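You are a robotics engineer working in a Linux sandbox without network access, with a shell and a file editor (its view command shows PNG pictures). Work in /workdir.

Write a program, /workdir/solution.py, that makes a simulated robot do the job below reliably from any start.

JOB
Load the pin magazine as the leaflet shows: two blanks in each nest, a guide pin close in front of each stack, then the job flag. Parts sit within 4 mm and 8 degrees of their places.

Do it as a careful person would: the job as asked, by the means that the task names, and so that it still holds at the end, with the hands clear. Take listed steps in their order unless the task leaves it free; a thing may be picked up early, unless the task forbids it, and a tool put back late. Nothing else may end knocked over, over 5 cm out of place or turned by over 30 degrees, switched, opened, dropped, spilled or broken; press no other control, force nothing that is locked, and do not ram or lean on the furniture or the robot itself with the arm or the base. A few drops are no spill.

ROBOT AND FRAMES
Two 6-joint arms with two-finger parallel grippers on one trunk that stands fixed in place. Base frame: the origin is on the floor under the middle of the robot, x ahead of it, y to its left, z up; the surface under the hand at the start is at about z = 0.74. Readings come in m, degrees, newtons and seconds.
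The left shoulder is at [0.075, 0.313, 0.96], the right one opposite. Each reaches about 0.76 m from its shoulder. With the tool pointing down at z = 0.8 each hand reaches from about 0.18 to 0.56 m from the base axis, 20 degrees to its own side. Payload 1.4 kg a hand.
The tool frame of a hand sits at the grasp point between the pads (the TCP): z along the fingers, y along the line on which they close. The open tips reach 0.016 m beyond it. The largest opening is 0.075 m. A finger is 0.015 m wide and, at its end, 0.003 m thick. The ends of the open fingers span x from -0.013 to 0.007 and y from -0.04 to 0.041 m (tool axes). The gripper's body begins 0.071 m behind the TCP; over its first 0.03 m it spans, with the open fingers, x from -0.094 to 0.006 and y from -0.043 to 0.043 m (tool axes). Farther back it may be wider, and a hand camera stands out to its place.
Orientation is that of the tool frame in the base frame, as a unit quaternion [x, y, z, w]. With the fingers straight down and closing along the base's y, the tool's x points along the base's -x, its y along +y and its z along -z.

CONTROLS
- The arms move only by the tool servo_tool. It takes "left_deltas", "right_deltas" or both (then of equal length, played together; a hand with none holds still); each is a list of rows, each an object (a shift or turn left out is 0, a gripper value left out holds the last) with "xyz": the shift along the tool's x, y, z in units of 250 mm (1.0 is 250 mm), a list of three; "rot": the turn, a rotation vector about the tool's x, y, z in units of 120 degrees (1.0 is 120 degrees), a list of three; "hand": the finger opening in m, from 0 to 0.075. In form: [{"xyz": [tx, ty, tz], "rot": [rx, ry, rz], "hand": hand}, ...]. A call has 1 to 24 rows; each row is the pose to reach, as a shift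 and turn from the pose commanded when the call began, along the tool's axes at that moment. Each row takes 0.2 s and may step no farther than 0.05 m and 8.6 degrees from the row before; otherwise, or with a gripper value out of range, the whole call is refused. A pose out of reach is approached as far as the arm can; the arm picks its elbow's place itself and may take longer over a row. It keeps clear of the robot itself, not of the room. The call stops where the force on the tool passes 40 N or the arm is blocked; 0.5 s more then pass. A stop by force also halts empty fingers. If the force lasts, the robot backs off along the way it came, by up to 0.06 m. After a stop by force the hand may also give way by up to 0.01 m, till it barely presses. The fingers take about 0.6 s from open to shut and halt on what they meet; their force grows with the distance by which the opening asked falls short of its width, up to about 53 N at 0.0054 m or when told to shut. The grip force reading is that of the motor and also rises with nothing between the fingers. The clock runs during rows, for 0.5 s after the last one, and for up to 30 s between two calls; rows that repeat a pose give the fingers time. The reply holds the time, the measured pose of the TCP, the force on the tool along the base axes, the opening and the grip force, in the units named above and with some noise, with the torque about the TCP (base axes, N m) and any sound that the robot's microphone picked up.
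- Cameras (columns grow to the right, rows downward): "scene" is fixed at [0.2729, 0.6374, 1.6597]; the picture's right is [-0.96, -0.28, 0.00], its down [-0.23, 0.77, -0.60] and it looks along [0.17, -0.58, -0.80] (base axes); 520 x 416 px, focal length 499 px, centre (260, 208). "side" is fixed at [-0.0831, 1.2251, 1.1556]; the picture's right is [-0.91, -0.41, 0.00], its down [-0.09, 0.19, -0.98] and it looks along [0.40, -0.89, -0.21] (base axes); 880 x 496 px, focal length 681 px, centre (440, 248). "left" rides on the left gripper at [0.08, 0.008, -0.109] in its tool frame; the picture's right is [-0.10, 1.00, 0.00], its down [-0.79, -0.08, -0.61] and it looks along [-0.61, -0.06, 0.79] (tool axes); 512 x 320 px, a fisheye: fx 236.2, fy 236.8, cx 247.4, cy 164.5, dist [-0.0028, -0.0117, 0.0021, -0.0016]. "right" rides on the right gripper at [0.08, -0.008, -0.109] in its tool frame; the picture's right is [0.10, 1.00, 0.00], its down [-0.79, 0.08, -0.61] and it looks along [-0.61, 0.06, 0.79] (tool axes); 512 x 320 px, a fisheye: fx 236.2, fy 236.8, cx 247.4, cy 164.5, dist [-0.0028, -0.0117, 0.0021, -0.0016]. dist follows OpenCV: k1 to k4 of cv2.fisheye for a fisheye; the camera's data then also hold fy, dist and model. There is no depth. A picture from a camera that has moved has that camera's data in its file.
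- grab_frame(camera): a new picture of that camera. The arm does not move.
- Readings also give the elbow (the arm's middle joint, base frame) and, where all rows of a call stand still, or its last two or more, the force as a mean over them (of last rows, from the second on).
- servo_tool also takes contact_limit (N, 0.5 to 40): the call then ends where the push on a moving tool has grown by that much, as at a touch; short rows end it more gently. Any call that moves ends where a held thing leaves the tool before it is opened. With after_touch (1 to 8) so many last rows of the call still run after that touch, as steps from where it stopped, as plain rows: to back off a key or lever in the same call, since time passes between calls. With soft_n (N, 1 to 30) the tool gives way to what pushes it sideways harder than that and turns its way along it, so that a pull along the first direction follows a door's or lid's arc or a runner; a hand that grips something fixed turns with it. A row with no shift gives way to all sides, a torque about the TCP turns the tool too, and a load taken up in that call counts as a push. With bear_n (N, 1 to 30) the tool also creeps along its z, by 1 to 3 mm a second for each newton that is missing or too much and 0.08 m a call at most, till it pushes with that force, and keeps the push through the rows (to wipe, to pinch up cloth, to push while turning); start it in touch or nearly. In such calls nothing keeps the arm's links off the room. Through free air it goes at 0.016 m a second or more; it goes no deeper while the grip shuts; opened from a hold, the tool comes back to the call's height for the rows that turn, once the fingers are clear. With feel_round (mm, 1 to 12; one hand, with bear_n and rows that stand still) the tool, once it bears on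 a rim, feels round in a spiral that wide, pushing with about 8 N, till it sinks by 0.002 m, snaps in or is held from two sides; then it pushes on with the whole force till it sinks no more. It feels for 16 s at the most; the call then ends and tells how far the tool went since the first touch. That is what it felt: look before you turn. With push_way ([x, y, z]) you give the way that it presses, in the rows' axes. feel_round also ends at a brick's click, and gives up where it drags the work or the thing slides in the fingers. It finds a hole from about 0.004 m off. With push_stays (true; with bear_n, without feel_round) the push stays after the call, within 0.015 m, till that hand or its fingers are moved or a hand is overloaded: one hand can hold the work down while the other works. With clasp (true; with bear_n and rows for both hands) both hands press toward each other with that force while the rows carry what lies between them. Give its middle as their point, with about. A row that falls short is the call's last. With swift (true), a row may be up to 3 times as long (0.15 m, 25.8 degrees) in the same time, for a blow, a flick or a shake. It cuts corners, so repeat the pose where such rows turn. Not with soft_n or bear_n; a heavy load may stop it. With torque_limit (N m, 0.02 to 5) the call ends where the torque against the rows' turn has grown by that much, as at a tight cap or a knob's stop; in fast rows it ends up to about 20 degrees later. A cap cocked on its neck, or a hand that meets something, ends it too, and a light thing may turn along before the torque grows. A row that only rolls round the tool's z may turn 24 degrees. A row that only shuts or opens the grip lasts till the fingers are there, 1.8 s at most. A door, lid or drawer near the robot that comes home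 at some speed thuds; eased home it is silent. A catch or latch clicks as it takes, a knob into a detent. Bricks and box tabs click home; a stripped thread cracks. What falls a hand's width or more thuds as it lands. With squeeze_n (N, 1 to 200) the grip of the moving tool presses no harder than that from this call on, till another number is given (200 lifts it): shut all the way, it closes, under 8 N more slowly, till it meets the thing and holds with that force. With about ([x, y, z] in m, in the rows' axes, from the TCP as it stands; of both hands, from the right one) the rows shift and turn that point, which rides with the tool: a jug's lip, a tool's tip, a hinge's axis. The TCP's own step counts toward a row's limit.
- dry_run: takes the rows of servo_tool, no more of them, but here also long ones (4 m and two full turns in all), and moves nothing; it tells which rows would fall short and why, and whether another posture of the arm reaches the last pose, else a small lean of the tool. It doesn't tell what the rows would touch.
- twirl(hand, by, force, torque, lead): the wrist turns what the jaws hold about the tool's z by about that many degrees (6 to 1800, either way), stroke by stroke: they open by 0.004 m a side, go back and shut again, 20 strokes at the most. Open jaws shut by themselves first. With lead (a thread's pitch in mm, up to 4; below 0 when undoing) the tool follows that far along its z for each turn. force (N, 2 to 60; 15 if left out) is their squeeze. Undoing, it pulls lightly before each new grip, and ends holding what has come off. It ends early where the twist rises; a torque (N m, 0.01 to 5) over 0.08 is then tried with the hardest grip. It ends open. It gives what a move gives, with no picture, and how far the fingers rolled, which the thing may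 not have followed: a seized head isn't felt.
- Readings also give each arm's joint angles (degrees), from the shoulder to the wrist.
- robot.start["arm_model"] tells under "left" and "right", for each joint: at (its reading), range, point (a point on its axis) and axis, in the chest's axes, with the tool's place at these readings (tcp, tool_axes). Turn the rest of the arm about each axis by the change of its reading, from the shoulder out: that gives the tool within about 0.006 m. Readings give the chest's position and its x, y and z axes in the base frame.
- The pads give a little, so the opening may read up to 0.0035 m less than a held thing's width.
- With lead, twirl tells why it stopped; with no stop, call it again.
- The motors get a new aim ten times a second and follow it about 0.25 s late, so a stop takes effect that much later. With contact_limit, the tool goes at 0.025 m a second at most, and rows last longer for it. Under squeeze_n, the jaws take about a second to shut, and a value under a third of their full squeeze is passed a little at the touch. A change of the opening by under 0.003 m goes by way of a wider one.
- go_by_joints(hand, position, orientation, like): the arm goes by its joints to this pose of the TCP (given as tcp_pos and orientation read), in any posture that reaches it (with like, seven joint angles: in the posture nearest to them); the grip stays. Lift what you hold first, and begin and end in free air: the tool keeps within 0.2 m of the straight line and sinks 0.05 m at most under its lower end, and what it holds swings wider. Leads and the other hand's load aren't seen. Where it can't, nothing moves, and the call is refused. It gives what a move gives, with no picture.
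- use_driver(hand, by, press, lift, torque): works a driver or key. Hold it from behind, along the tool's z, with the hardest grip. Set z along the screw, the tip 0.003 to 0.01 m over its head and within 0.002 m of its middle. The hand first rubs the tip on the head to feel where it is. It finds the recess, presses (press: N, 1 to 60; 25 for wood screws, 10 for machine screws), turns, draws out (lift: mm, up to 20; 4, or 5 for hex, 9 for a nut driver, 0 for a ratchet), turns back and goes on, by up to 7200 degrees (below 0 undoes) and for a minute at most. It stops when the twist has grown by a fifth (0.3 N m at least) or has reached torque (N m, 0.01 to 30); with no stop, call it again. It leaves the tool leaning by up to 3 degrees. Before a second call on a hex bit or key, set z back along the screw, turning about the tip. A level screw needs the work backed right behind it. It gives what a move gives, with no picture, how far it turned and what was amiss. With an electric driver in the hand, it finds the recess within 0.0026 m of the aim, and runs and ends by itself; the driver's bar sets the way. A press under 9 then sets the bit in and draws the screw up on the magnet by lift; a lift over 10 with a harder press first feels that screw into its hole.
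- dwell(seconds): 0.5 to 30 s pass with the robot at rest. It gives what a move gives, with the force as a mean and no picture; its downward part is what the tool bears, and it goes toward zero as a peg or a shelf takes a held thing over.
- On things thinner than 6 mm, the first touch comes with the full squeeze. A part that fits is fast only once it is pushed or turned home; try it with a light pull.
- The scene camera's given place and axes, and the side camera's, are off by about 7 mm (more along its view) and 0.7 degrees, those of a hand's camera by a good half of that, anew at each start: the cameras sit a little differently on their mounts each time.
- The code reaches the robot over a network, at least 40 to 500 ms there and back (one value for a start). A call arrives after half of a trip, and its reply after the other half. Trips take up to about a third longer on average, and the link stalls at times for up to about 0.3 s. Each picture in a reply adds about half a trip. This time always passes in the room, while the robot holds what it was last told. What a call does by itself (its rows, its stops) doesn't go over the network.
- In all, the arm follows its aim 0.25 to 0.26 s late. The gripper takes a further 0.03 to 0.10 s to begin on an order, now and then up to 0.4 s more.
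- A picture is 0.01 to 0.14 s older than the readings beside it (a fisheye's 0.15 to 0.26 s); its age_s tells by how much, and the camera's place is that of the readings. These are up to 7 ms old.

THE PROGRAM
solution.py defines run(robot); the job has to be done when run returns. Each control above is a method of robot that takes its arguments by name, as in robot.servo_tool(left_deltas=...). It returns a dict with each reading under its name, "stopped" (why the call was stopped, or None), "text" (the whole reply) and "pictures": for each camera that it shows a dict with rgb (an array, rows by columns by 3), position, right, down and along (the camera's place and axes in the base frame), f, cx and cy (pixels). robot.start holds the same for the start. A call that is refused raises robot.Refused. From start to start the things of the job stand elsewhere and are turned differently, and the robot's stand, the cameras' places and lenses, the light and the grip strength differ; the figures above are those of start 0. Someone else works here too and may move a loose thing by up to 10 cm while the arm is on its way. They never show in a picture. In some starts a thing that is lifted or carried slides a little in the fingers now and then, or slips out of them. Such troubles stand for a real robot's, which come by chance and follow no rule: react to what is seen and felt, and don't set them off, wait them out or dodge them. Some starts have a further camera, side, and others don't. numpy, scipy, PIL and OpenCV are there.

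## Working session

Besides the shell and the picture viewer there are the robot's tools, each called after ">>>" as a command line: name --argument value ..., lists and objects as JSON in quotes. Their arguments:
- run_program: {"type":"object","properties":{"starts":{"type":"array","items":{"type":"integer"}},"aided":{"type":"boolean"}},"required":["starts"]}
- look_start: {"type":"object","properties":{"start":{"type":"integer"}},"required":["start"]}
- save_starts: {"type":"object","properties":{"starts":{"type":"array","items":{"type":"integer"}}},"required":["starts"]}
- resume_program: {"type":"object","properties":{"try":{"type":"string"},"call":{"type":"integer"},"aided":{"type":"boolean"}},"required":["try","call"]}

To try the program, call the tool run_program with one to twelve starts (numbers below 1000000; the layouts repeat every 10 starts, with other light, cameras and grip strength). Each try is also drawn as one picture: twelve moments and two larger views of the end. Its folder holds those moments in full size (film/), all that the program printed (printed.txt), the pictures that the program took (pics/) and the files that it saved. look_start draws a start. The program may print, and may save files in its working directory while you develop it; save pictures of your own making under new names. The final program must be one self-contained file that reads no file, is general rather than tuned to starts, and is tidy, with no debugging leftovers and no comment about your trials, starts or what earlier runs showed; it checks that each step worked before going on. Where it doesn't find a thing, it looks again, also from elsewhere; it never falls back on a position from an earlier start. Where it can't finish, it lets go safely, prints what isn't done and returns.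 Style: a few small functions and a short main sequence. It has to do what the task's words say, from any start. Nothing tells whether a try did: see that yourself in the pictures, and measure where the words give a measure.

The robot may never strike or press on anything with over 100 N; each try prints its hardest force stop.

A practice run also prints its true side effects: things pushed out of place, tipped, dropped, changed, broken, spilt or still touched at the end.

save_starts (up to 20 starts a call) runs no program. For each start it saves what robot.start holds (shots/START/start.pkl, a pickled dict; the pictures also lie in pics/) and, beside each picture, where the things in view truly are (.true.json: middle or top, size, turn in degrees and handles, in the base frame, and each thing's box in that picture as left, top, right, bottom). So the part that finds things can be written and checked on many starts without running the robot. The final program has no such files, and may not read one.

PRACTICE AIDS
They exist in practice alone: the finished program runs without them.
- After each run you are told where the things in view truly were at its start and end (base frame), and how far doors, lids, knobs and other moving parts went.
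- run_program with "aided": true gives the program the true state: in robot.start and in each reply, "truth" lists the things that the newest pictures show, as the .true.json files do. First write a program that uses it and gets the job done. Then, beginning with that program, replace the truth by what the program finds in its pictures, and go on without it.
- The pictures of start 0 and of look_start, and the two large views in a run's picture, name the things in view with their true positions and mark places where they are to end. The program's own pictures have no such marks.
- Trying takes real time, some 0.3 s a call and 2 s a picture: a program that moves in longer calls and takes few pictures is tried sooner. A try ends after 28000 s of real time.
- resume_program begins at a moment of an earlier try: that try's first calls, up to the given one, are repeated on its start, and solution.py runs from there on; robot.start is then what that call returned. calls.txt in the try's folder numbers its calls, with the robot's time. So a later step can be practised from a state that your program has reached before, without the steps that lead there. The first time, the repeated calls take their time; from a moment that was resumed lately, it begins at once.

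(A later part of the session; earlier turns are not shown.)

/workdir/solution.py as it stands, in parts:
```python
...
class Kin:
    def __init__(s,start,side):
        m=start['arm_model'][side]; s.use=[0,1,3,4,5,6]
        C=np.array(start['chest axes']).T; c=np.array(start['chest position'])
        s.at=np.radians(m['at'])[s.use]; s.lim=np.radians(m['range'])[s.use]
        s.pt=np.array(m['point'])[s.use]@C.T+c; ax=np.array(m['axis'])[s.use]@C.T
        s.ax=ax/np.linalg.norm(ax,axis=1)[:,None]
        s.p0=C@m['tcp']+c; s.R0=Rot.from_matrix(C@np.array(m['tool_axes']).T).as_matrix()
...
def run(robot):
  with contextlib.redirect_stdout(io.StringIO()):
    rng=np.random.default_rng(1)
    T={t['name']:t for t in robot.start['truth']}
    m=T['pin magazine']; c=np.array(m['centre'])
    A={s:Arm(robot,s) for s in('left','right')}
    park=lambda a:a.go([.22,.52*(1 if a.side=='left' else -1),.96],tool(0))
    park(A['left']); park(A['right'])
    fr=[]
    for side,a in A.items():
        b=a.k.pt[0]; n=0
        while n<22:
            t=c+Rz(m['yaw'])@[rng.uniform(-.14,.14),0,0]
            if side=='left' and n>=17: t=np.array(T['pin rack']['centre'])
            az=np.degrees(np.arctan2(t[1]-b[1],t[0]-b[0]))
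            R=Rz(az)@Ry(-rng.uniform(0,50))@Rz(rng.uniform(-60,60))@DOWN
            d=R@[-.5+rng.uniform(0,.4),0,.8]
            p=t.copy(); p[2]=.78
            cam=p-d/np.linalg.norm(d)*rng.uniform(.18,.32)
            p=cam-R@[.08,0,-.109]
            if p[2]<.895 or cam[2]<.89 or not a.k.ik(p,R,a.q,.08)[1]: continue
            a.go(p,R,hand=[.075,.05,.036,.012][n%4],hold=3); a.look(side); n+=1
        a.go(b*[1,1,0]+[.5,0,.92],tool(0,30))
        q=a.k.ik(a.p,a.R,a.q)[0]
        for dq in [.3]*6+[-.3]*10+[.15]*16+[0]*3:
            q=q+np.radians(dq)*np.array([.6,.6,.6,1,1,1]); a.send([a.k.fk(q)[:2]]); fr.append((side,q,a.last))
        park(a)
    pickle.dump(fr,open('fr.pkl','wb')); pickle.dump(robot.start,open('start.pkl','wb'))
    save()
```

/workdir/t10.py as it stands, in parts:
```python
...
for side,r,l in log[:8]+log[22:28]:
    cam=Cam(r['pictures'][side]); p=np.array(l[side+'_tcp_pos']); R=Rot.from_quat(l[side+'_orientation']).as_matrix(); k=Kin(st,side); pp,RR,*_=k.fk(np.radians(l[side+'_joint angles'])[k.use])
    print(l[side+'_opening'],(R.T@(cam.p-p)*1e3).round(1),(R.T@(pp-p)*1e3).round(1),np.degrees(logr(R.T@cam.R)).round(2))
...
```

```bash
mkdir -p /workdir/src; cd /workdir/src; cat > 1_geometry.py <<'E'
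"""Load the pin magazine: eight blanks, four guide pins and the job flag, in the leaflet's order.

The arms read their own poses only roughly, so one Kalman filter estimates the errors of arms and
cameras together with the places of all things, from their outlines in the pictures. Grips are
chosen by search: reach is short, and the hand has little room between the pins.
"""
from collections import namedtuple
from itertools import product

import cv2
import numpy as np
from numpy.linalg import inv, norm
from scipy.spatial.transform import Rotation

MM = 0.001
DEG = np.pi / 180
TABLE = 0.74
X, Y, UP = np.eye(3)


class Setback(Exception):
    """A step did not work out; the message tells what was seen or felt."""


# ---------------------------------------------------------------- poses

def frame(shift=(0, 0, 0), turn=(0, 0, 0)):
    """Poses (4 x 4) from shifts and rotation vectors."""
    shift, turn = np.broadcast_arrays(np.asarray(shift, float), np.asarray(turn, float))
    pose = np.zeros(shift.shape[:-1] + (4, 4))
    turns = Rotation.from_rotvec(turn.reshape(-1, 3).copy()).as_matrix()
    pose[..., :3, :3] = turns.reshape(shift.shape + (3,))
    pose[..., :3, 3] = shift
    pose[..., 3, 3] = 1
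    return pose


def turn_of(pose):
    turns = Rotation.from_matrix(pose[..., :3, :3].reshape(-1, 3, 3)).as_rotvec()
    return turns.reshape(pose.shape[:-2] + (3,))


def place_of(pose):
    return pose[..., :3, 3]


def twist_of(pose):
    return np.concatenate([place_of(pose), turn_of(pose)], -1)


def apply(pose, points):
    return points @ np.swapaxes(pose[..., :3, :3], -1, -2) + pose[..., None, :3, 3]


def shifted(pose, shift):
    return frame(shift) @ pose


def unit(v):
    return v / (norm(v, axis=-1, keepdims=True) + 1e-12)


def level(v):
    return v * np.array([1, 1, 0])


def heading(angle):
    return np.stack([np.cos(angle), np.sin(angle), 0 * angle], -1)


def bearing(v):
    return np.arctan2(v[..., 1], v[..., 0])


def wrapped(angle):
    return (angle + np.pi) % (2 * np.pi) - np.pi


def spread(shift_mm, turn_deg):
    """Six standard deviations of a pose, in m and rad."""
    return np.r_[np.ones(3) * shift_mm * MM, np.ones(3) * turn_deg * DEG]


def hand_turn(spin, pitch):
    """The tool tipped by pitch from straight down toward the bearing spin; the jaws close level."""
    spin, pitch = np.broadcast_arrays(spin, pitch)
    return frame(turn=spin[..., None] * UP) @ frame(turn=(np.pi - pitch[..., None]) * Y)


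# ---------------------------------------------------------------- shapes

# An upright box or cylinder; foot is the middle of its underside.
Solid = namedtuple("Solid", "foot half height is_round chamfer")
# Tip heights are where the fingertips may be above the foot when the thing is gripped.
Shape = namedtuple("Shape", "name solids holes tip_heights")


def box(foot, length, width, height):
    return Solid(np.array(foot) * MM, np.array([length, width]) * MM / 2, height * MM, False, 0)


def rod(foot, diameter, height, chamfer=0):
    return Solid(np.array(foot) * MM, np.full(2, diameter * MM / 2), height * MM, True, chamfer * MM)


# The magazine's own axes, in mm: x along its row of nests, y toward its fixed pins.
NESTS = (-129, -43, 43, 129)
PLATE, HOLE_FLOOR, BLANK_HEIGHT = 22, 6, 32
BACK_ROW, INNER_ROW, OUTER_ROW, FLAG_ROW = 36.8, -5.3, -21.2, -35
HOLE_RADIUS = 6.65 * MM
RACK_PINS, RACK_FLAG = ((-45, -25), (0, -25), (45, -25), (-45, 25)), (45, 25)

MAGAZINE = Shape(
    "magazine",
    [box((0, 0, 0), 356, 110, PLATE)]
    + [rod((x + side, BACK_ROW, HOLE_FLOOR), 12, 92, 2.5) for x in NESTS for side in (-17, 17)],
    np.array([(x, y, PLATE) for x in NESTS for y in (INNER_ROW, OUTER_ROW)] + [(0, FLAG_ROW, PLATE)]) * MM,
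    ())
RACK = Shape("rack", [box((0, 0, 0), 134, 94, 26)], (), ())
LARGE = Shape("large blank", [rod((0, 0, 0), 50, BLANK_HEIGHT)], (), (10 * MM, 17 * MM))
SMALL = Shape("small blank", [rod((0, 0, 0), 36, BLANK_HEIGHT)], (), (10 * MM, 17 * MM))
PIN = Shape("guide pin", [rod((0, 0, 0), 12, 92, 2.5)], (), (70 * MM, 75 * MM))
FLAG = Shape("job flag", [rod((0, 0, 0), 12, 34, 2.5), box((0, 0, 34), 30, 12, 36)], (), (45 * MM, 52 * MM))
BEAM = box((70, 0, 810), 230, 860, 72)

# A finger in the tool's axes: at each z its thickness and the x of its slanted edge.
FINGER_Z = np.array([-55, -36, -24, -18, -10, -5, 4, 16]) * MM
FINGER_THICKNESS = np.array([23.8, 17.5, 12.3, 9.7, 7.5, 6.1, 4.75, 2.6]) * MM
FINGER_SLANT = np.array([-94, -50, -33.2, -29.5, -24.6, -21.3, -15.4, -4]) * MM
TIP = np.array([6.5, 0, 16]) * MM
PAD = np.array([0, 0, 6]) * MM
WIDEST = 75 * MM


def lattice(xs, ys, zs):
    return np.array(list(product(xs, ys, zs)))


def finger_points(opening, side):
    rows = []
    for z in np.r_[16:-20:-4, -20:-56:-7] * MM:
        xs = np.linspace(np.interp(z, FINGER_Z, FINGER_SLANT), TIP[0], 4)
        ys = opening / 2 + np.linspace(0, np.interp(z, FINGER_Z, FINGER_THICKNESS), 2 + (z < -0.02))
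        rows.append(lattice(xs, side * ys, [z]))
    return np.vstack(rows)


def palm_points(opening):
    half = max(opening / 2 + 26 * MM, 50 * MM)
    return lattice(np.array([-96, -40, -15, 9]) * MM, np.linspace(-half, half, 11), [-0.055, -0.07, -0.085])


def hand_points(opening):
    """Points on fingers, palm, wrist and camera; the camera's lie a little outside it."""
    edge = np.array([-13, 0, 13]) * MM
    camera = apply(frame((0.087, 0, -0.118), -37 * DEG * Y), lattice(edge, 1.7 * edge, edge))
    stalk = lattice(np.arange(-0.01, 0.08, 0.01), edge, [-0.112])
    wrist = lattice([-0.01], 2 * edge, np.arange(-0.2, -0.09, 0.015))
    return np.vstack([finger_points(opening, 1), finger_points(opening, -1), palm_points(opening),
                      camera, stalk, wrist])


def shape_points(shape):
    rows = []
    for solid in shape.solids:
        ring = heading(np.arange(0, 360, 22.5) * DEG)
        if not solid.is_round:
            ring /= abs(ring).max(1, keepdims=True)
        rows += [solid.foot + ring * np.r_[solid.half, 0] + z * UP for z in np.linspace(0, solid.height, 4)]
    return np.vstack(rows)


def solid_distance(solid, points):
    """How far points lie outside a solid; below zero inside it."""
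    p = points - solid.foot
    if solid.is_round:
        side = np.hypot(p[..., 0], p[..., 1]) - solid.half[0]
    else:
        over = abs(p[..., :2]) - solid.half
        side = norm(np.maximum(over, 0), axis=-1) + np.minimum(over.max(-1), 0)
    end = abs(p[..., 2] - solid.height / 2) - solid.height / 2
    return np.hypot(np.maximum(side, 0), np.maximum(end, 0)) + np.minimum(np.maximum(side, end), 0)


def solid_hides(solid, eye, points):
    """Whether the solid, a little widened, lies between the eye and each point."""
    start, ray, half = eye - solid.foot, points - eye + 1e-9, solid.half + 1.5 * MM
    slabs = np.sort([(np.r_[-half, -MM] - start) / ray, (np.r_[half, solid.height - MM] - start) / ray], 0)
    enter, leave = slabs[0].max(1), slabs[1].min(1)
    if solid.is_round:
        square, along = (ray[:, :2] ** 2).sum(1), ray[:, :2] @ start[:2]
        root = np.sqrt(np.maximum(along ** 2 - square * (start[:2] @ start[:2] - half[0] ** 2), 0))
        enter, leave = np.maximum(enter, (-along - root) / square), np.minimum(leave, (root - along) / square)
    return (enter < leave) & (enter < 1) & (leave > 0)


# ---------------------------------------------------------------- outlines
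# An outline has one row for each edge point: place, tangent, outward direction and polarity
# (1: brighter outside, -1: darker outside, 0: any change of colour).

def edge_rows(points, tangent, outward, polarity):
    return np.column_stack([*np.broadcast_arrays(points, tangent, outward), np.full(len(points), polarity)])


def line_edge(a, b, outward, step, polarity=0):
    count = max(2, int(norm(b - a) / step))
    return edge_rows(a + np.outer(np.arange(count) + 0.5, b - a) / count, unit(b - a), outward, polarity)


def arc_edge(centre, radius, middle, half_angle, step, polarity=0):
    count = max(3, int(2 * half_angle * radius / step))
    out = heading(middle + half_angle * ((2 * np.arange(count) + 1) / count - 1))
    return edge_rows(centre + radius * out, np.cross(UP, out), out, polarity)


def rod_outline(solid, eye, step):
    radius, chamfer, to_eye = solid.half[0], solid.chamfer, eye - solid.foot
    near, away = bearing(to_eye), norm(to_eye[:2])
    facing = np.arccos(min(radius / away, 0.99))
    rows = []
    for out in heading(near + np.array([-facing, facing])):
        foot = solid.foot + radius * out
        rows.append(line_edge(foot + chamfer * UP, foot + (solid.height - chamfer) * UP, out, step))
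    for z, sign in ((0, -1), (solid.height, 1)):
        end, beyond = solid.foot + z * UP, sign * (to_eye[2] - z)
        if chamfer:
            steep = abs(beyond) > away
            rows.append(arc_edge(end - steep * sign * chamfer * UP, radius - (not steep) * chamfer,
                                 near + np.pi * (beyond > 0), 45 * DEG, step))
        else:
            rows.append(arc_edge(end, radius, near, np.pi if beyond > 0 else facing, step))
    return np.vstack(rows)


def box_outline(solid, eye, step, dark):
    corners = solid.foot + np.array([(-1, -1, 0), (1, -1, 0), (1, 1, 0), (-1, 1, 0)]) * np.r_[solid.half, 0]
    faces, top = np.array([-Y, X, Y, -X]), solid.height * UP
    seen = ((eye - corners) * faces).sum(1) > 0
    from_above = eye[2] > solid.foot[2] + solid.height
    rows = []
    for i, (a, b) in enumerate(zip(corners, np.roll(corners, -1, 0))):
        if seen[i]:
            rows += [line_edge(a, b, faces[i], step, dark), line_edge(a + top, b + top, faces[i], 2 * step, -dark)]
        elif from_above:
            rows.append(line_edge(a + top, b + top, faces[i], step, dark))
        if seen[i] != seen[i - 1]:
            rows.append(line_edge(a, a + top, faces[i] + faces[i - 1], step, dark))
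    return np.vstack(rows)


def holes_outline(holes, step):
    rows = np.vstack([arc_edge(hole, HOLE_RADIUS, 0, np.pi, step, 1) for hole in holes])
    to_neighbour = np.sort(norm(rows[:, None, :3] - holes, axis=2), 1)[:, 1]
    return rows[to_neighbour > HOLE_RADIUS + 4.5 * MM]


def fingers_outline(opening):
    rows = []
    for side in (1, -1):
        inner = np.column_stack([FINGER_SLANT, np.full(len(FINGER_Z), side * opening / 2), FINGER_Z])
        outer = inner * [0, 1, 1] + TIP[0] * X + np.outer(side * FINGER_THICKNESS, Y)
        inner = np.vstack([inner[2:], TIP + side * opening / 2 * Y])
        for chain, out in ((outer[1:], side * Y), (inner, -side * Y)):
            rows += [line_edge(a, b, out, 2 * MM, 1) for a, b in zip(chain, chain[1:])]
    return np.vstack(rows)


E
cat > 2_vision.py <<'E'
# ---------------------------------------------------------------- estimation

class Belief:
    """Mean and covariance of everything that is uncertain, in slots of six numbers."""

    def __init__(self):
        self.mean, self.cov = np.zeros(0), np.zeros((0, 0))
        self.random = np.random.default_rng(0)
        self.jitter = self.add(np.zeros(6))

    def add(self, sigma):
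        slot = np.arange(6) + len(self.mean)
        self.mean, self.cov = np.pad(self.mean, (0, 6)), np.pad(self.cov, (0, 6))
        self.widen(slot, sigma)
        return slot

    def widen(self, slot, sigma):
        self.cov[slot, slot] += np.square(sigma)

    def forget(self, slot, sigma, keep=0.0):
        self.mean[slot] *= keep
        self.cov[slot] *= keep
        self.cov[:, slot] *= keep
        self.widen(slot, sigma * np.sqrt(1 - keep ** 2))

    def error(self, slot):
        return frame(*self.mean[slot].reshape(2, 3))

    def slope(self, pose_now, slots):
        """How the pose that pose_now() gives moves, in its own axes, with each number."""
        back, poses = inv(pose_now()), []
        for i in slots:
            self.mean[i] += 1e-5
            poses.append(pose_now())
            self.mean[i] -= 1e-5
        slope = np.zeros((6, len(self.mean)))
        slope[:, slots] = twist_of(back @ np.array(poses)).T / 1e-5
        return slope


class Body:
    """A thing that rides on a parent: the table (None), another thing or an arm."""

    def __init__(self, belief, shape, parent, home, sigma):
        self.belief, self.shape, self.slot = belief, shape, belief.add(sigma)
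        self.parent, self.home = parent, home

    def put(self, parent, home, sigma):
        self.parent, self.home = parent, home
        self.belief.forget(self.slot, sigma)

    def hand_to(self, parent, sigma):
        self.put(parent, inv(parent.pose) @ self.pose, sigma)

    @property
    def local(self):
        return self.home @ self.belief.error(self.slot)

    @property
    def pose(self):
        return self.parent.pose @ self.local if self.parent else self.local

    @property
    def slots(self):
        return np.r_[self.slot, self.parent.slots] if self.parent else self.slot


def camera_pose(picture):
    axes = np.column_stack([picture["right"], picture["down"], picture["along"]])
    return frame(picture["position"], turn_of(axes))


class View:
    """A picture with the camera (a Body) that took it."""

    def __init__(self, picture, camera, opening=None):
        self.camera, self.opening = camera, opening
        self.focal = np.array([picture["f"], picture.get("fy", picture["f"])])
        self.centre = np.array([picture["cx"], picture["cy"]])
        self.fisheye = np.r_[picture["dist"][::-1], 1] if picture.get("model") == "fisheye" else None
        self.image = cv2.GaussianBlur(np.float32(picture["rgb"]), (0, 0), 0.7)
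        self.blurs = {}
        rows, columns = np.indices(self.image.shape[:2])
        blind = np.pad(np.zeros_like(rows[4:-4, 4:-4], bool), 4, constant_values=True)
        if self.fisheye is not None:
            blind |= np.hypot(columns - self.centre[0], rows - self.centre[1]) > 1.04 * self.focal[0]
        self.in_frame = np.float32(~blind)
        self.beside_hand = self.in_frame if opening is None else self.in_frame * ~self.hand_mask()

    def hand_mask(self):
        mask = np.zeros(self.image.shape[:2], np.uint8)
        for points in (finger_points(self.opening, 1), finger_points(self.opening, -1), palm_points(self.opening)):
            for piece in (points[points[:, 2] > -0.021], points[points[:, 2] < -0.019]):
                if len(piece):
                    pixels = self.project(apply(inv(self.camera.local), piece))
                    cv2.fillConvexPoly(mask, cv2.convexHull(np.int32(pixels)), 1)
        return cv2.dilate(mask, np.ones((7, 7))) > 0

    def project(self, points):
        """Pixels of points that are given in the camera's axes."""
        if self.fisheye is None:
            return points[..., :2] / np.maximum(points[..., 2:], MM) * self.focal + self.centre
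        angle = np.arctan2(norm(points[..., :2], axis=-1, keepdims=True), points[..., 2:])
        return unit(points[..., :2]) * angle * np.polyval(self.fisheye, angle ** 2) * self.focal + self.centre

    def pixels(self, points):
        return self.project(apply(inv(self.camera.pose), points))

    def blurred(self, sigma):
        if sigma not in self.blurs:
            self.blurs[sigma] = cv2.GaussianBlur(self.image, (0, 0), sigma)
        return self.blurs[sigma]


def sample(image, pixels, how=cv2.INTER_LINEAR):
    grid = np.float32(pixels.reshape(-1, *pixels.shape[-2:]))
    found = cv2.remap(image, grid, None, how, borderMode=cv2.BORDER_REPLICATE)
    return found.reshape(pixels.shape[:-1] + image.shape[2:])


def contrast(outside, inside, polarity):
    change = outside - inside
    light, hue = change.mean(-1), 1.5 * (change[..., 0] - change[..., 2])
    return np.where(polarity == 0, np.hypot(light, hue), polarity * light)


def edge_geometry(view, pose, outline):
    """Pixels and outward normals of an outline, and how far each moves outward with the pose."""
    points = outline[:, :3]
    pixels = view.project(apply(pose, points))
    flow = np.stack([view.project(apply(pose, points + 1e-5 * axis)) - pixels for axis in np.eye(3)], -1) / 1e-5
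    tangent, outward = (np.einsum("nij,nj->ni", flow, outline[:, i:i + 3]) for i in (3, 6))
    normals = unit(tangent[:, ::-1] * [-1, 1])
    normals *= np.where((normals * outward).sum(1) < 0, -1, 1)[:, None]
    along = np.einsum("ni,nij->nj", normals, flow)
    return pixels, normals, np.column_stack([along, np.cross(points, along)])


def nearest_edges(view, pixels, normals, polarity, reach):
    """Distance to the likeliest edge along each normal, and its strength from 0 to 1."""
    steps = np.arange(-reach - 1, reach + 1.1, 0.5)
    colours = sample(view.image, pixels[:, None] + normals[:, None] * steps[:, None], cv2.INTER_CUBIC)
    slope = contrast(colours[:, 2:], colours[:, :-2], polarity[:, None]) / (colours.mean((1, 2))[:, None] + 20)
    before, here, after, steps = slope[:, :-2], slope[:, 1:-1], slope[:, 2:], steps[2:-2]
    peaks = np.where((here >= before) & (here > after) & (here > 0.02), here, 0)
    best = np.arange(len(pixels)), (np.sqrt(peaks) * np.exp(-(steps / reach) ** 2)).argmax(1)
    between = 0.25 * (before - after)[best] / np.minimum((before - 2 * here + after)[best], -1e-6)
    strength = np.clip((peaks[best] - 0.02) / 0.04, 0, 1)
    return np.where(strength > 0, steps[best[1]] + between, 0), strength


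def rough_match(view, pose, outline, cov, random):
    """The small move of the pose, drawn from cov, that best lays the outline on the picture."""
    outline = outline[::1 + len(outline) // 120]
    _, normals, slope = edge_geometry(view, pose, outline)
    doubt = np.sqrt(np.einsum("ni,ij,nj->n", slope, cov, slope).mean())
    root, middle, scatter = np.linalg.cholesky(cov), np.zeros(6), 2.5 * np.eye(6)
    for turn, gap in enumerate(np.geomspace(np.clip(doubt / 2, 1.5, 6), 1.5, 9 if doubt > 4 else 4)):
        draws = random.multivariate_normal(middle, scatter, 300 if turn or doubt < 4 else 2500)
        moves = draws @ root.T
        pixels = view.project(apply(pose @ frame(moves[:, :3], moves[:, 3:]), outline[:, :3]))
        outside, inside = (sample(view.blurred(round(gap) / 2), pixels + way * gap * normals) for way in (1, -1))
        edge = np.tanh(5 * contrast(outside, inside, outline[:, 9]) / ((outside + inside).mean(-1) + 40))
        score = (edge * sample(view.in_frame, pixels)).sum(1) - 0.3 * (draws ** 2).sum(1)
        best = draws[np.argsort(-score)[:25]]
        middle, scatter = best.mean(0), 1.3 * np.cov(best.T) + 1e-3 * np.eye(6)
    return root @ middle


def match(view, body, outline_now, least):
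    """Correct the belief by laying an outline on a picture, if at least that share of it fits."""
    belief = body.belief

    def seen_pose():
        return inv(view.camera.pose) @ body.pose @ belief.error(belief.jitter)

    outline = outline_now()
    if len(outline) < 10:
        return 0.0
    belief.forget(belief.jitter, spread(norm(place_of(seen_pose())) + 0.05, 0.05))
    prior, slots = belief.mean.copy(), np.r_[view.camera.slots, body.slots, belief.jitter]
    slope = belief.slope(seen_pose, slots)
    cov = slope @ belief.cov @ slope.T
    move = rough_match(view, seen_pose(), outline, cov, belief.random)
    belief.mean += belief.cov @ slope.T @ np.linalg.solve(cov, move)
    for reach in (5, 4, 3, 2.5, 2, 2):
        if reach in (5, 3):
            outline, slope = outline_now(), belief.slope(seen_pose, slots)
            cross = belief.cov @ slope.T
            cov = np.pad(slope @ cross, (0, 1)) + np.diag([0] * 6 + [0.2 ** 2])  # the last: blur's bias
        if len(outline) < 10:
            belief.mean = prior
            return 0.0
        pixels, normals, rows = edge_geometry(view, seen_pose(), outline)
        gaps, strength = nearest_edges(view, pixels, normals, outline[:, 9], reach)
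        wanted, misses = gaps + rows @ slope @ (belief.mean - prior), gaps
        rows = np.column_stack([rows, np.ones(len(rows))])
        for _ in range(3):
            weighted = rows.T * strength / (1 + (misses / (0.35 * reach)) ** 2) ** 2
            gain = np.linalg.solve(np.eye(7) + weighted @ rows @ cov, weighted)
            misses = wanted - rows @ cov @ gain @ wanted
        belief.mean = prior + cross @ (gain @ wanted)[:6]
    share = np.mean((strength > 0.25) & (abs(misses) < 1))
    surprise = np.sqrt((gain @ wanted) @ cov @ (gain @ wanted))
    DBG.match(view, body, pixels, normals, gaps, strength, misses, share, surprise, least)  #D
    if share < least or surprise > 7:
        belief.mean = prior
        return 0.0
    belief.cov -= cross @ (gain @ rows)[:6, :6] @ cross.T
    belief.cov = (belief.cov + belief.cov.T) / 2
    return share


# ---------------------------------------------------------------- finding things on the table

CELL = 3 * MM
PLAN = np.stack(np.meshgrid(np.arange(0.2, 0.95, CELL), np.arange(-0.75, 0.75, CELL), TABLE, indexing="ij"),
                -1)[:, :, 0]


def ramp(value, start, end):
    return np.clip((value - start) / (end - start), 0, 1)


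def colour_maps(view):
    """How much each pixel looks like each material, judged against the table's colour."""
    pixels = view.pixels(PLAN[25:170:4, 80:-80:4])
    colours = sample(view.image, pixels)[sample(view.beside_hand, pixels) > 0.5]
    brown = colours[colours[:, 0] > 1.12 * colours[:, 2]]
    table = np.median(brown, 0) if len(brown) else view.image.mean((0, 1))
    red, green, blue = np.moveaxis(np.log((view.image + 8) / (table + 8)), 2, 0)
    cool = blue - red
    grey = ramp(cool, 0.08, 0.2) * ramp(cool, 0.8, 0.65)
    return {"metal": np.maximum(grey * ramp(red, -0.6, -0.35), ramp(blue, 0.35, 0.5) * ramp(red, 0, 0.1)),
            "black": np.maximum(grey * ramp(red, -0.1, -0.35), ramp(red, -0.7, -1) * ramp(cool, 0.8, 0.65)),
            "blue": ramp(cool, 0.6, 0.8),
            "yellow": ramp(green - blue, 0.2, 0.45),
            "table": ramp(abs(cool), 0.2, 0.08) * ramp(red, -0.9, -0.6)}


def stencil(solid, yaw, margin):
    """The solid's footprint, grown by margin, on cells of the plan."""
    steps = np.arange(-1, 2)[::2] * int((norm(solid.half) + 0.03) / CELL)
    steps = np.arange(steps[0], steps[1] + 1) * CELL
    points = apply(frame(turn=-yaw * UP), lattice(steps, steps, [0.5]))
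    inside = solid_distance(solid._replace(height=1.0), points) < margin
    return np.float32(inside.reshape(len(steps), -1))


def candidates(view, shape, material, count):
    """Poses on the table, best first, where the picture may show the shape with table around it."""
    solid, maps = shape.solids[0], colour_maps(view)
    floors = [view.pixels(PLAN + z * UP) for z in (0.15 * solid.height, solid.height)]
    low, top = (sample(maps[material] * view.beside_hand, pixels) for pixels in floors)
    free = np.maximum(*(sample(maps["table"] * view.beside_hand, pixels) for pixels in floors))
    yaws = [0] if solid.is_round else np.arange(0, 180, 3) * DEG
    scores = []
    for yaw in yaws:
        inside, ring = stencil(solid, yaw, 0), stencil(solid, yaw, 12 * MM) - stencil(solid, yaw, 3 * MM)
        scores.append(cv2.filter2D(0.35 * low + 0.65 * top, -1, inside / inside.sum())
                      * cv2.filter2D(free, -1, ring / ring.sum()))
    score, yaw, found = np.max(scores, 0), np.take(yaws, np.argmax(scores, 0)), []
    while len(found) < count and score.max() > 0.3:
        best = np.unravel_index(score.argmax(), score.shape)
        found.append((score[best], frame(PLAN[best], yaw[best] * UP)))
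        score[norm(PLAN - PLAN[best], axis=2) < 2 * solid.half.min()] = 0
    return found


class Scene:
    """The things on the table, and what the cameras tell about them."""

    def __init__(self, robot):
        self.robot, self.belief = robot, Belief()
        self.cameras = {name: Body(self.belief, None, None, camera_pose(picture), spread((5, 5, 9), 0.6))
                        for name, picture in sorted(robot.start["pictures"].items()) if name in ("scene", "side")}
        self.bodies, self.magazine, self.rack = [], None, None

    def add(self, shape, parent, home, sigma):
        self.bodies.append(Body(self.belief, shape, parent, home, sigma))
        return self.bodies[-1]

    def fixed_view(self, name):
        return View(self.robot.grab_frame(camera=name)["pictures"][name], self.cameras[name])

    def outline(self, view, body):
        """The edges of a body that the view should show."""
        pose, eye = body.pose, place_of(view.camera.pose)
        own_eye = apply(inv(pose), eye[None])[0]
        step = np.clip(3 * norm(own_eye) / view.focal[0], 1.5 * MM, 5 * MM)
        pieces = [(solid, rod_outline(solid, own_eye, step) if solid.is_round
                   else box_outline(solid, own_eye, 1.5 * step, int(body.shape is MAGAZINE)))
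                  for solid in body.shape.solids]
        if len(body.shape.holes):
            pieces.append((body.shape.solids[0], holes_outline(body.shape.holes, step)))
        rows = np.vstack([piece for _, piece in pieces])
        owners = np.concatenate([np.full(len(piece), id(solid)) for solid, piece in pieces])
        points = apply(pose, rows[:, :3])
        pixels = view.pixels(points)
        seen = sample(view.beside_hand, pixels) > 0.5
        if view.opening is not None:
            in_tool = apply(inv(view.camera.parent.pose), points)
            between = (abs(in_tool[:, 1]) < view.opening / 2 + 3 * MM) & (norm(in_tool, axis=1) < 0.045)
            seen |= between & (sample(view.in_frame, pixels) > 0.5)
        for other in self.bodies:
            local = apply(inv(other.pose), np.vstack([eye, points]))
            for solid in other.shape.solids:
                seen &= ~solid_hides(solid, local[0], local[1:]) | ((owners == id(solid)) & (other is body))
        return rows[seen]

    def sight(self, view, body, least=0.55):
        """Find a body near where it is believed to be; gives the share of its outline found, or 0."""
        return match(view, body, lambda: self.outline(view, body), least)

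    def trial(self, view, shape, pose, sigma, least):
        """How well a new thing would fit the view there; the belief stays as it is."""
        before = self.belief.mean.copy(), self.belief.cov.copy()
        share = self.sight(view, self.add(shape, None, pose, sigma), least)
        self.bodies.pop()
        self.belief.mean, self.belief.cov = before
        return share

    def adopt(self, view, guesses, sigma, least):
        """Add the best fitting of some (shape, pose) guesses to the scene, if any fits."""
        shares = [self.trial(view, shape, pose, sigma, least) for shape, pose in guesses]
        if not any(shares):
            return None
        shape, pose = guesses[np.argmax(shares)]
        body = self.add(shape, None, pose, sigma)
        self.sight(view, body, least)
        return body

    def find_magazine(self, view):
        guesses = [(MAGAZINE, pose @ frame(turn=half * np.pi * UP))
                   for _, pose in candidates(view, MAGAZINE, "black", 2) for half in (0, 1)]
        self.magazine = self.adopt(view, guesses, spread((12, 12, 0), (0, 0, 2)), 0.45)

    def find_rack(self, view):
        yellow = cv2.GaussianBlur(colour_maps(view)["yellow"], (0, 0), 2)
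        head = (np.r_[RACK_FLAG, 58] + lattice((-10, 0, 10), [0], (-10, 0, 15))) * MM
        guesses = []
        for _, pose in candidates(view, RACK, "blue", 2):
            ways = [pose, pose @ frame(turn=np.pi * UP)]
            flags = [sample(yellow, view.pixels(apply(way, head))).mean() for way in ways]
            if max(flags) > 0.1:
                guesses.append((RACK, ways[np.argmax(flags)]))
        self.rack = self.adopt(view, guesses, spread((12, 12, 0), (0, 0, 4)), 0.5)
        if self.rack:
            for shape, (x, y) in [(PIN, place) for place in RACK_PINS] + [(FLAG, RACK_FLAG)]:
                self.add(shape, self.rack, frame(np.array([x, y, HOLE_FLOOR]) * MM),
                         spread((0.4, 0.4, 0), (0.4, 0.4, 3 * (shape is FLAG))))

    def find_blanks(self, view):
        found = [(score, shape, pose) for shape in (LARGE, SMALL) for score, pose in candidates(view, shape, "metal", 12)]
        for score, shape, pose in sorted(found, key=lambda item: -item[0]):
            DBG.cand(score, shape, pose)  #D
            vacant = self.distance(place_of(pose) + 0.01 * UP) > 15 * MM
            if vacant and sum(body.shape is shape for body in self.bodies) < 4:
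                self.adopt(view, [(shape, pose)], spread((8, 8, 0), 0), 0.55)

    def survey(self, view):
        """Add what the view shows of the things not yet found; tells whether all are known."""
        if not self.magazine:
            self.find_magazine(view)
        if not self.rack:
            self.find_rack(view)
        self.find_blanks(view)
        return len(self.bodies) == 15

    def distance(self, points, skip=()):
        """From each point to the nearest thing or the robot's beam."""
        nearest = solid_distance(BEAM, points)
        for body in self.bodies:
            if body not in skip:
                back = inv(body.pose)
                local = points @ back[:3, :3].T + place_of(back)
                for solid in body.shape.solids:
                    nearest = np.minimum(nearest, solid_distance(solid, local))
        return nearest

    def clearance(self, poses, points, skip=()):
        """For each pose, the room between points that ride on it and the things or the table."""
        cloud = apply(poses, points)
        room = np.minimum(cloud[..., 2] - TABLE, 0.025)
        low = (cloud[..., 2] < TABLE + 0.125) | (cloud[..., 0] < 0.21)
        room[low] = np.minimum(room[low], self.distance(cloud[low], skip))
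        return room.min(-1)


E
cd ..; cat > dbg.py <<'E'
# ---- development harness (never part of the final file)
import pickle as _pk, time as _tm
class _Dbg:
    def __init__(s): s.views=[]; s.quiet=False; s.truth=[]; s.n=0; s.keep=False; s.line=[]; s.cands=[]
    def match(s,view,body,pixels,normals,gaps,strength,misses,share,surprise,least):
        name=body.shape.name if getattr(body,'shape',None) else 'fingers'
        ok=share>=least and surprise<=7
        s.line.append(f"{name[:2]}{'' if ok else '!'}{share:.2f}/{surprise:.1f}/{len(gaps)}")
        if s.keep:
            if not hasattr(view,'marks'): view.marks=[]; view.n=s.n; s.views.append(view)
            view.marks.append((pixels+normals*(gaps-misses)[:,None],(strength>.25)&(abs(misses)<1),ok))
    def cand(s,*a): s.cands.append(a)
    def __call__(s,*a):
        if not s.quiet:
            with np.printoptions(precision=1,suppress=True,linewidth=200):
                if s.line: print('      see',' '.join(s.line))
                print(f'[{s.n}]',*a)
        s.line=[]
    def true(s,scene,body):
        "estimate minus truth of a body's middle, in the magazine's axes (mm), and true tilt"
        T=[t for t in s.truth if t['name']==body.shape.name]; m=getattr(s,'mag',None)
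        if not T or not m: return ''
        h=max(x.foot[2]+x.height for x in body.shape.solids)/2
        rel=inv(scene.magazine.pose)@body.pose; e=apply(rel,np.array([[0,0,h]]))[0]
        B=inv(frame([*m['centre'][:2],TABLE],m['yaw']*DEG*UP)); P=apply(B,np.array([t['centre'] for t in T])); i=norm(P-e,axis=1).argmin()
        return f"est {(e*1e3).round(1)} tilt {np.degrees(np.arccos(min(1,rel[2,2]))):.1f} yaw {np.degrees(bearing(rel[:3,0])):.0f} | est-true {((e-P[i])*1e3).round(1)} true tilt {T[i]['tilt']} yaw {T[i]['yaw']-m['yaw']}"
    def draw(s,view,k=2):
        im=cv2.resize(np.uint8(255*np.clip(view.image/255,0,1)**.8),None,fx=k,fy=k,interpolation=cv2.INTER_CUBIC)
        for px,good,ok in view.marks:
            for u,g in zip(px,good):
                u=np.clip((u+.5)*k-.5,-9,9999).round().astype(int); cv2.rectangle(im,tuple(u),tuple(u+(k>1.4)),((0,255,0) if ok else (0,200,255)) if g else (255,0,0),-1)
        if view.opening is not None: im=im[::-1,::-1].copy()
        cv2.putText(im,str(view.n),(5,25),0,.8,(255,0,0),2); return im
DBG=_Dbg()
class Recorder:
    def __init__(s,r): s.r=r; s.start=r.start; s.Refused=r.Refused; s.log=[]; s.note(r.start)
    def note(s,a):
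        if a.get('truth'):
            DBG.truth=a['truth']
            for t in a['truth']:
                if 'maga' in t['name']: DBG.mag=t
    def __getattr__(s,n):
        def f(**k):
            a=getattr(s.r,n)(**k); s.log.append((n,k,a)); DBG.n+=1; s.note(a)
            odd={x:y for x,y in a.items() if y and not x.startswith(('left_','right_','chest','left joints','right joints')) and x not in('text','time','truth','pictures','taken')}
            if odd: DBG('REPLY',odd)
            return a
        return f
    def save(s): _pk.dump((s.start,s.log),open('rec.pkl','wb'))
E
cat > build.py <<'E'
import glob,sys
src=''.join(open(f).read() for f in sorted(glob.glob('/workdir/src/*.py')))
dev=src+'\n'+open('/workdir/dbg.py').read()
open('/workdir/dev.py','w').write(dev)
mode=sys.argv[1] if len(sys.argv)>1 else 'none'
if mode=='final':
    open('/workdir/solution.py','w').write(''.join(l for l in src.splitlines(True) if not l.rstrip().endswith('#D')).rstrip()+'\n')
elif mode!='none':
    extra=open(mode).read() if mode!='dev' else ''
    open('/workdir/solution.py','w').write(dev+extra+'''
_run=run
def run(robot):
    import contextlib,traceback
    r=Recorder(robot); t=_tm.process_time()
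    with open('out.txt','w') as f, contextlib.redirect_stdout(f):
        try: _run(r)
        except Exception: print(traceback.format_exc())
        finally: DBG('cpu',round(_tm.process_time()-t)); r.save()
    print(''.join(l for l in open('out.txt') if not l.startswith(('[','      see')))[-600:])
''')
E
python3 build.py; cat > ts.py <<'E'
from dev import *
import pickle,json,sys,time
class R:
    def grab_frame(s,camera): return s.start
cam=sys.argv[2] if len(sys.argv)>2 else 'scene'
DBG.keep=True
for s in eval(sys.argv[1]):
    r=R(); r.start=pickle.load(open(f'shots/{s}/start.pkl','rb')); sc=Scene(r); t0=time.time(); DBG.n=s; DBG.line=[]; DBG.cands=[]
    th=json.load(open(f'shots/{s}/pics/000_{cam}.true.json'))['things']
    ok=sc.survey(sc.fixed_view(cam)); o=[]
    for b in sc.bodies:
        if b.shape is PIN: continue
        t=min(th,key=lambda t:norm(t['centre'][:2]-b.pose[:2,3])+.015*(b.shape.name not in t['name'])); e=norm(t['centre'][:2]-b.pose[:2,3])
        dy=0 if 'blank' in t['name'] else wrapped(bearing(b.pose[:3,0])-t['yaw']*DEG)/DEG
        if b.shape.name not in t['name'] or e>.045 or abs(dy)>4: o.append(f"{b.shape.name}->{t['name']} {e*1e3:.0f} {dy:.0f}")
    if o or not ok: print(s,ok,len(sc.bodies),len(th),bool(sc.magazine),bool(sc.rack),o,' '.join(DBG.line[:4]),round(time.time()-t0,1))
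    if len(DBG.views)>6: DBG.views.pop()
ims=[cv2.resize(DBG.draw(v,1),(520,416)) for v in DBG.views[:6]]; ims+=[ims[0]*0]*(6-len(ims))
cv2.imwrite('v/a.png',np.vstack([np.hstack(ims[:3]),np.hstack(ims[3:])])[:,:,::-1])
E
time python3 ts.py 'range(60)'
```

```text
0 False 9 15 True False [] ma!0.38/2.5/409 ma0.59/2.7/382 ma!0.31/3.0/403 ma0.48/2.8/363 5.8
1 False 9 15 True False [] ma!0.44/1.4/432 ma0.93/2.0/445 ma!0.34/1.1/418 ma0.65/2.5/433 6.4
2 False 14 15 False True [] ma!0.22/1.9/426 ma!0.21/3.1/399 ma!0.20/3.7/474 ma!0.17/4.2/452 6.4
3 True 15 15 True True ['small blank->small blank 109 0'] ma!0.37/1.5/448 ma0.90/2.0/452 ma!0.37/2.3/456 ma0.62/2.1/453 6.1
9 False 9 15 True False [] ma0.56/5.8/458 ma0.80/3.0/420 ma!0.43/5.2/458 ma0.60/2.6/419 5.9
10 False 14 15 True True ['magazine->pin magazine 85 0'] ma!0.26/2.8/430 ma0.59/2.1/433 ma!0.24/0.8/435 ma!0.27/4.0/439 6.0
15 False 8 15 True False ['small blank->large blank 7 0', 'small blank->guide pin 509 73'] ma!0.25/2.0/338 ma!0.34/3.9/387 ma!0.37/3.6/421 ma0.60/1.9/459 4.8
16 False 9 15 True False [] ma!0.40/2.6/455 ma0.94/2.3/460 ma0.48/3.4/457 ma0.70/1.9/459 5.5
19 False 9 15 True False [] ma0.59/5.8/451 ma0.91/2.4/425 ma!0.35/4.1/453 ma0.65/2.7/436 5.0
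25 False 14 15 False True [] ma!0.41/2.2/442 ma!0.33/3.0/450 ma!0.27/2.1/455 ma!0.25/2.5/468 4.4
26 False 14 15 False True [] ma!0.34/2.8/451 ma!0.28/0.8/424 ma!0.38/5.3/400 ma!0.32/2.1/377 4.5
29 False 9 15 True False [] ma0.52/0.6/392 ma0.88/1.0/409 ma!0.39/2.8/406 ma!0.44/3.8/412 4.6
30 True 15 14 True True ['rack->guide pin 15 -1'] ma0.48/2.0/416 ma0.65/1.3/407 ma!0.28/2.3/414 ma0.57/3.5/362 4.4
31 False 9 15 True False ['magazine->pin magazine 24 -179'] ma0.49/0.8/368 ma0.49/1.3/343 ma!0.37/2.0/368 ma!0.31/3.5/332 4.6
32 False 14 15 False True [] ma!0.37/1.7/441 ma!0.32/3.7/438 ma!0.25/1.4/419 ma!0.17/2.6/446 4.5
35 True 15 15 True True ['magazine->pin magazine 1 -179', 'large blank->job flag 195 73'] ma0.56/0.4/445 ma!0.37/1.5/458 ma0.50/2.9/446 ma0.48/2.9/467 4.8
39 False 14 15 False True [] ma!0.24/2.3/433 ma!0.33/2.3/431 ma!0.29/2.7/446 ma!0.21/2.7/453 4.8
41 False 13 15 True True [] ma!0.31/1.9/468 ma0.86/1.5/450 ma!0.26/2.1/438 ma!0.20/1.2/438 4.9
42 False 14 15 False True [] ma!0.20/3.9/456 ma!0.18/1.5/467 ma!0.19/2.1/441 ma!0.25/3.8/434 4.5
44 False 9 15 True False [] ma!0.45/1.5/423 ma0.54/2.0/403 ma!0.24/1.6/421 ma!0.26/2.1/433 4.3
45 False 14 15 False True [] ma!0.38/3.0/401 ma!0.41/2.2/353 ma!0.34/3.4/441 ma!0.27/2.5/445 5.1
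51 False 9 15 True False [] ma!0.34/0.9/449 ma0.86/2.0/445 ma!0.14/1.7/453 ma!0.19/3.5/448 4.6
54 True 15 15 True True ['small blank->small blank 54 0'] ma!0.43/1.4/372 ma0.92/1.0/347 ma!0.34/4.8/371 ma!0.29/3.3/371 4.1
56 False 13 15 False True [] ma!0.33/2.6/440 ma!0.38/1.4/435 ma!0.24/0.7/450 ma!0.26/1.0/474 4.8
59 False 9 15 True False [] ma0.61/4.0/457 ma0.92/1.2/450 ma0.50/4.0/458 ma0.73/1.9/436 4.2
real	5m5.953s
user	5m28.592s
sys	0m5.815s
```

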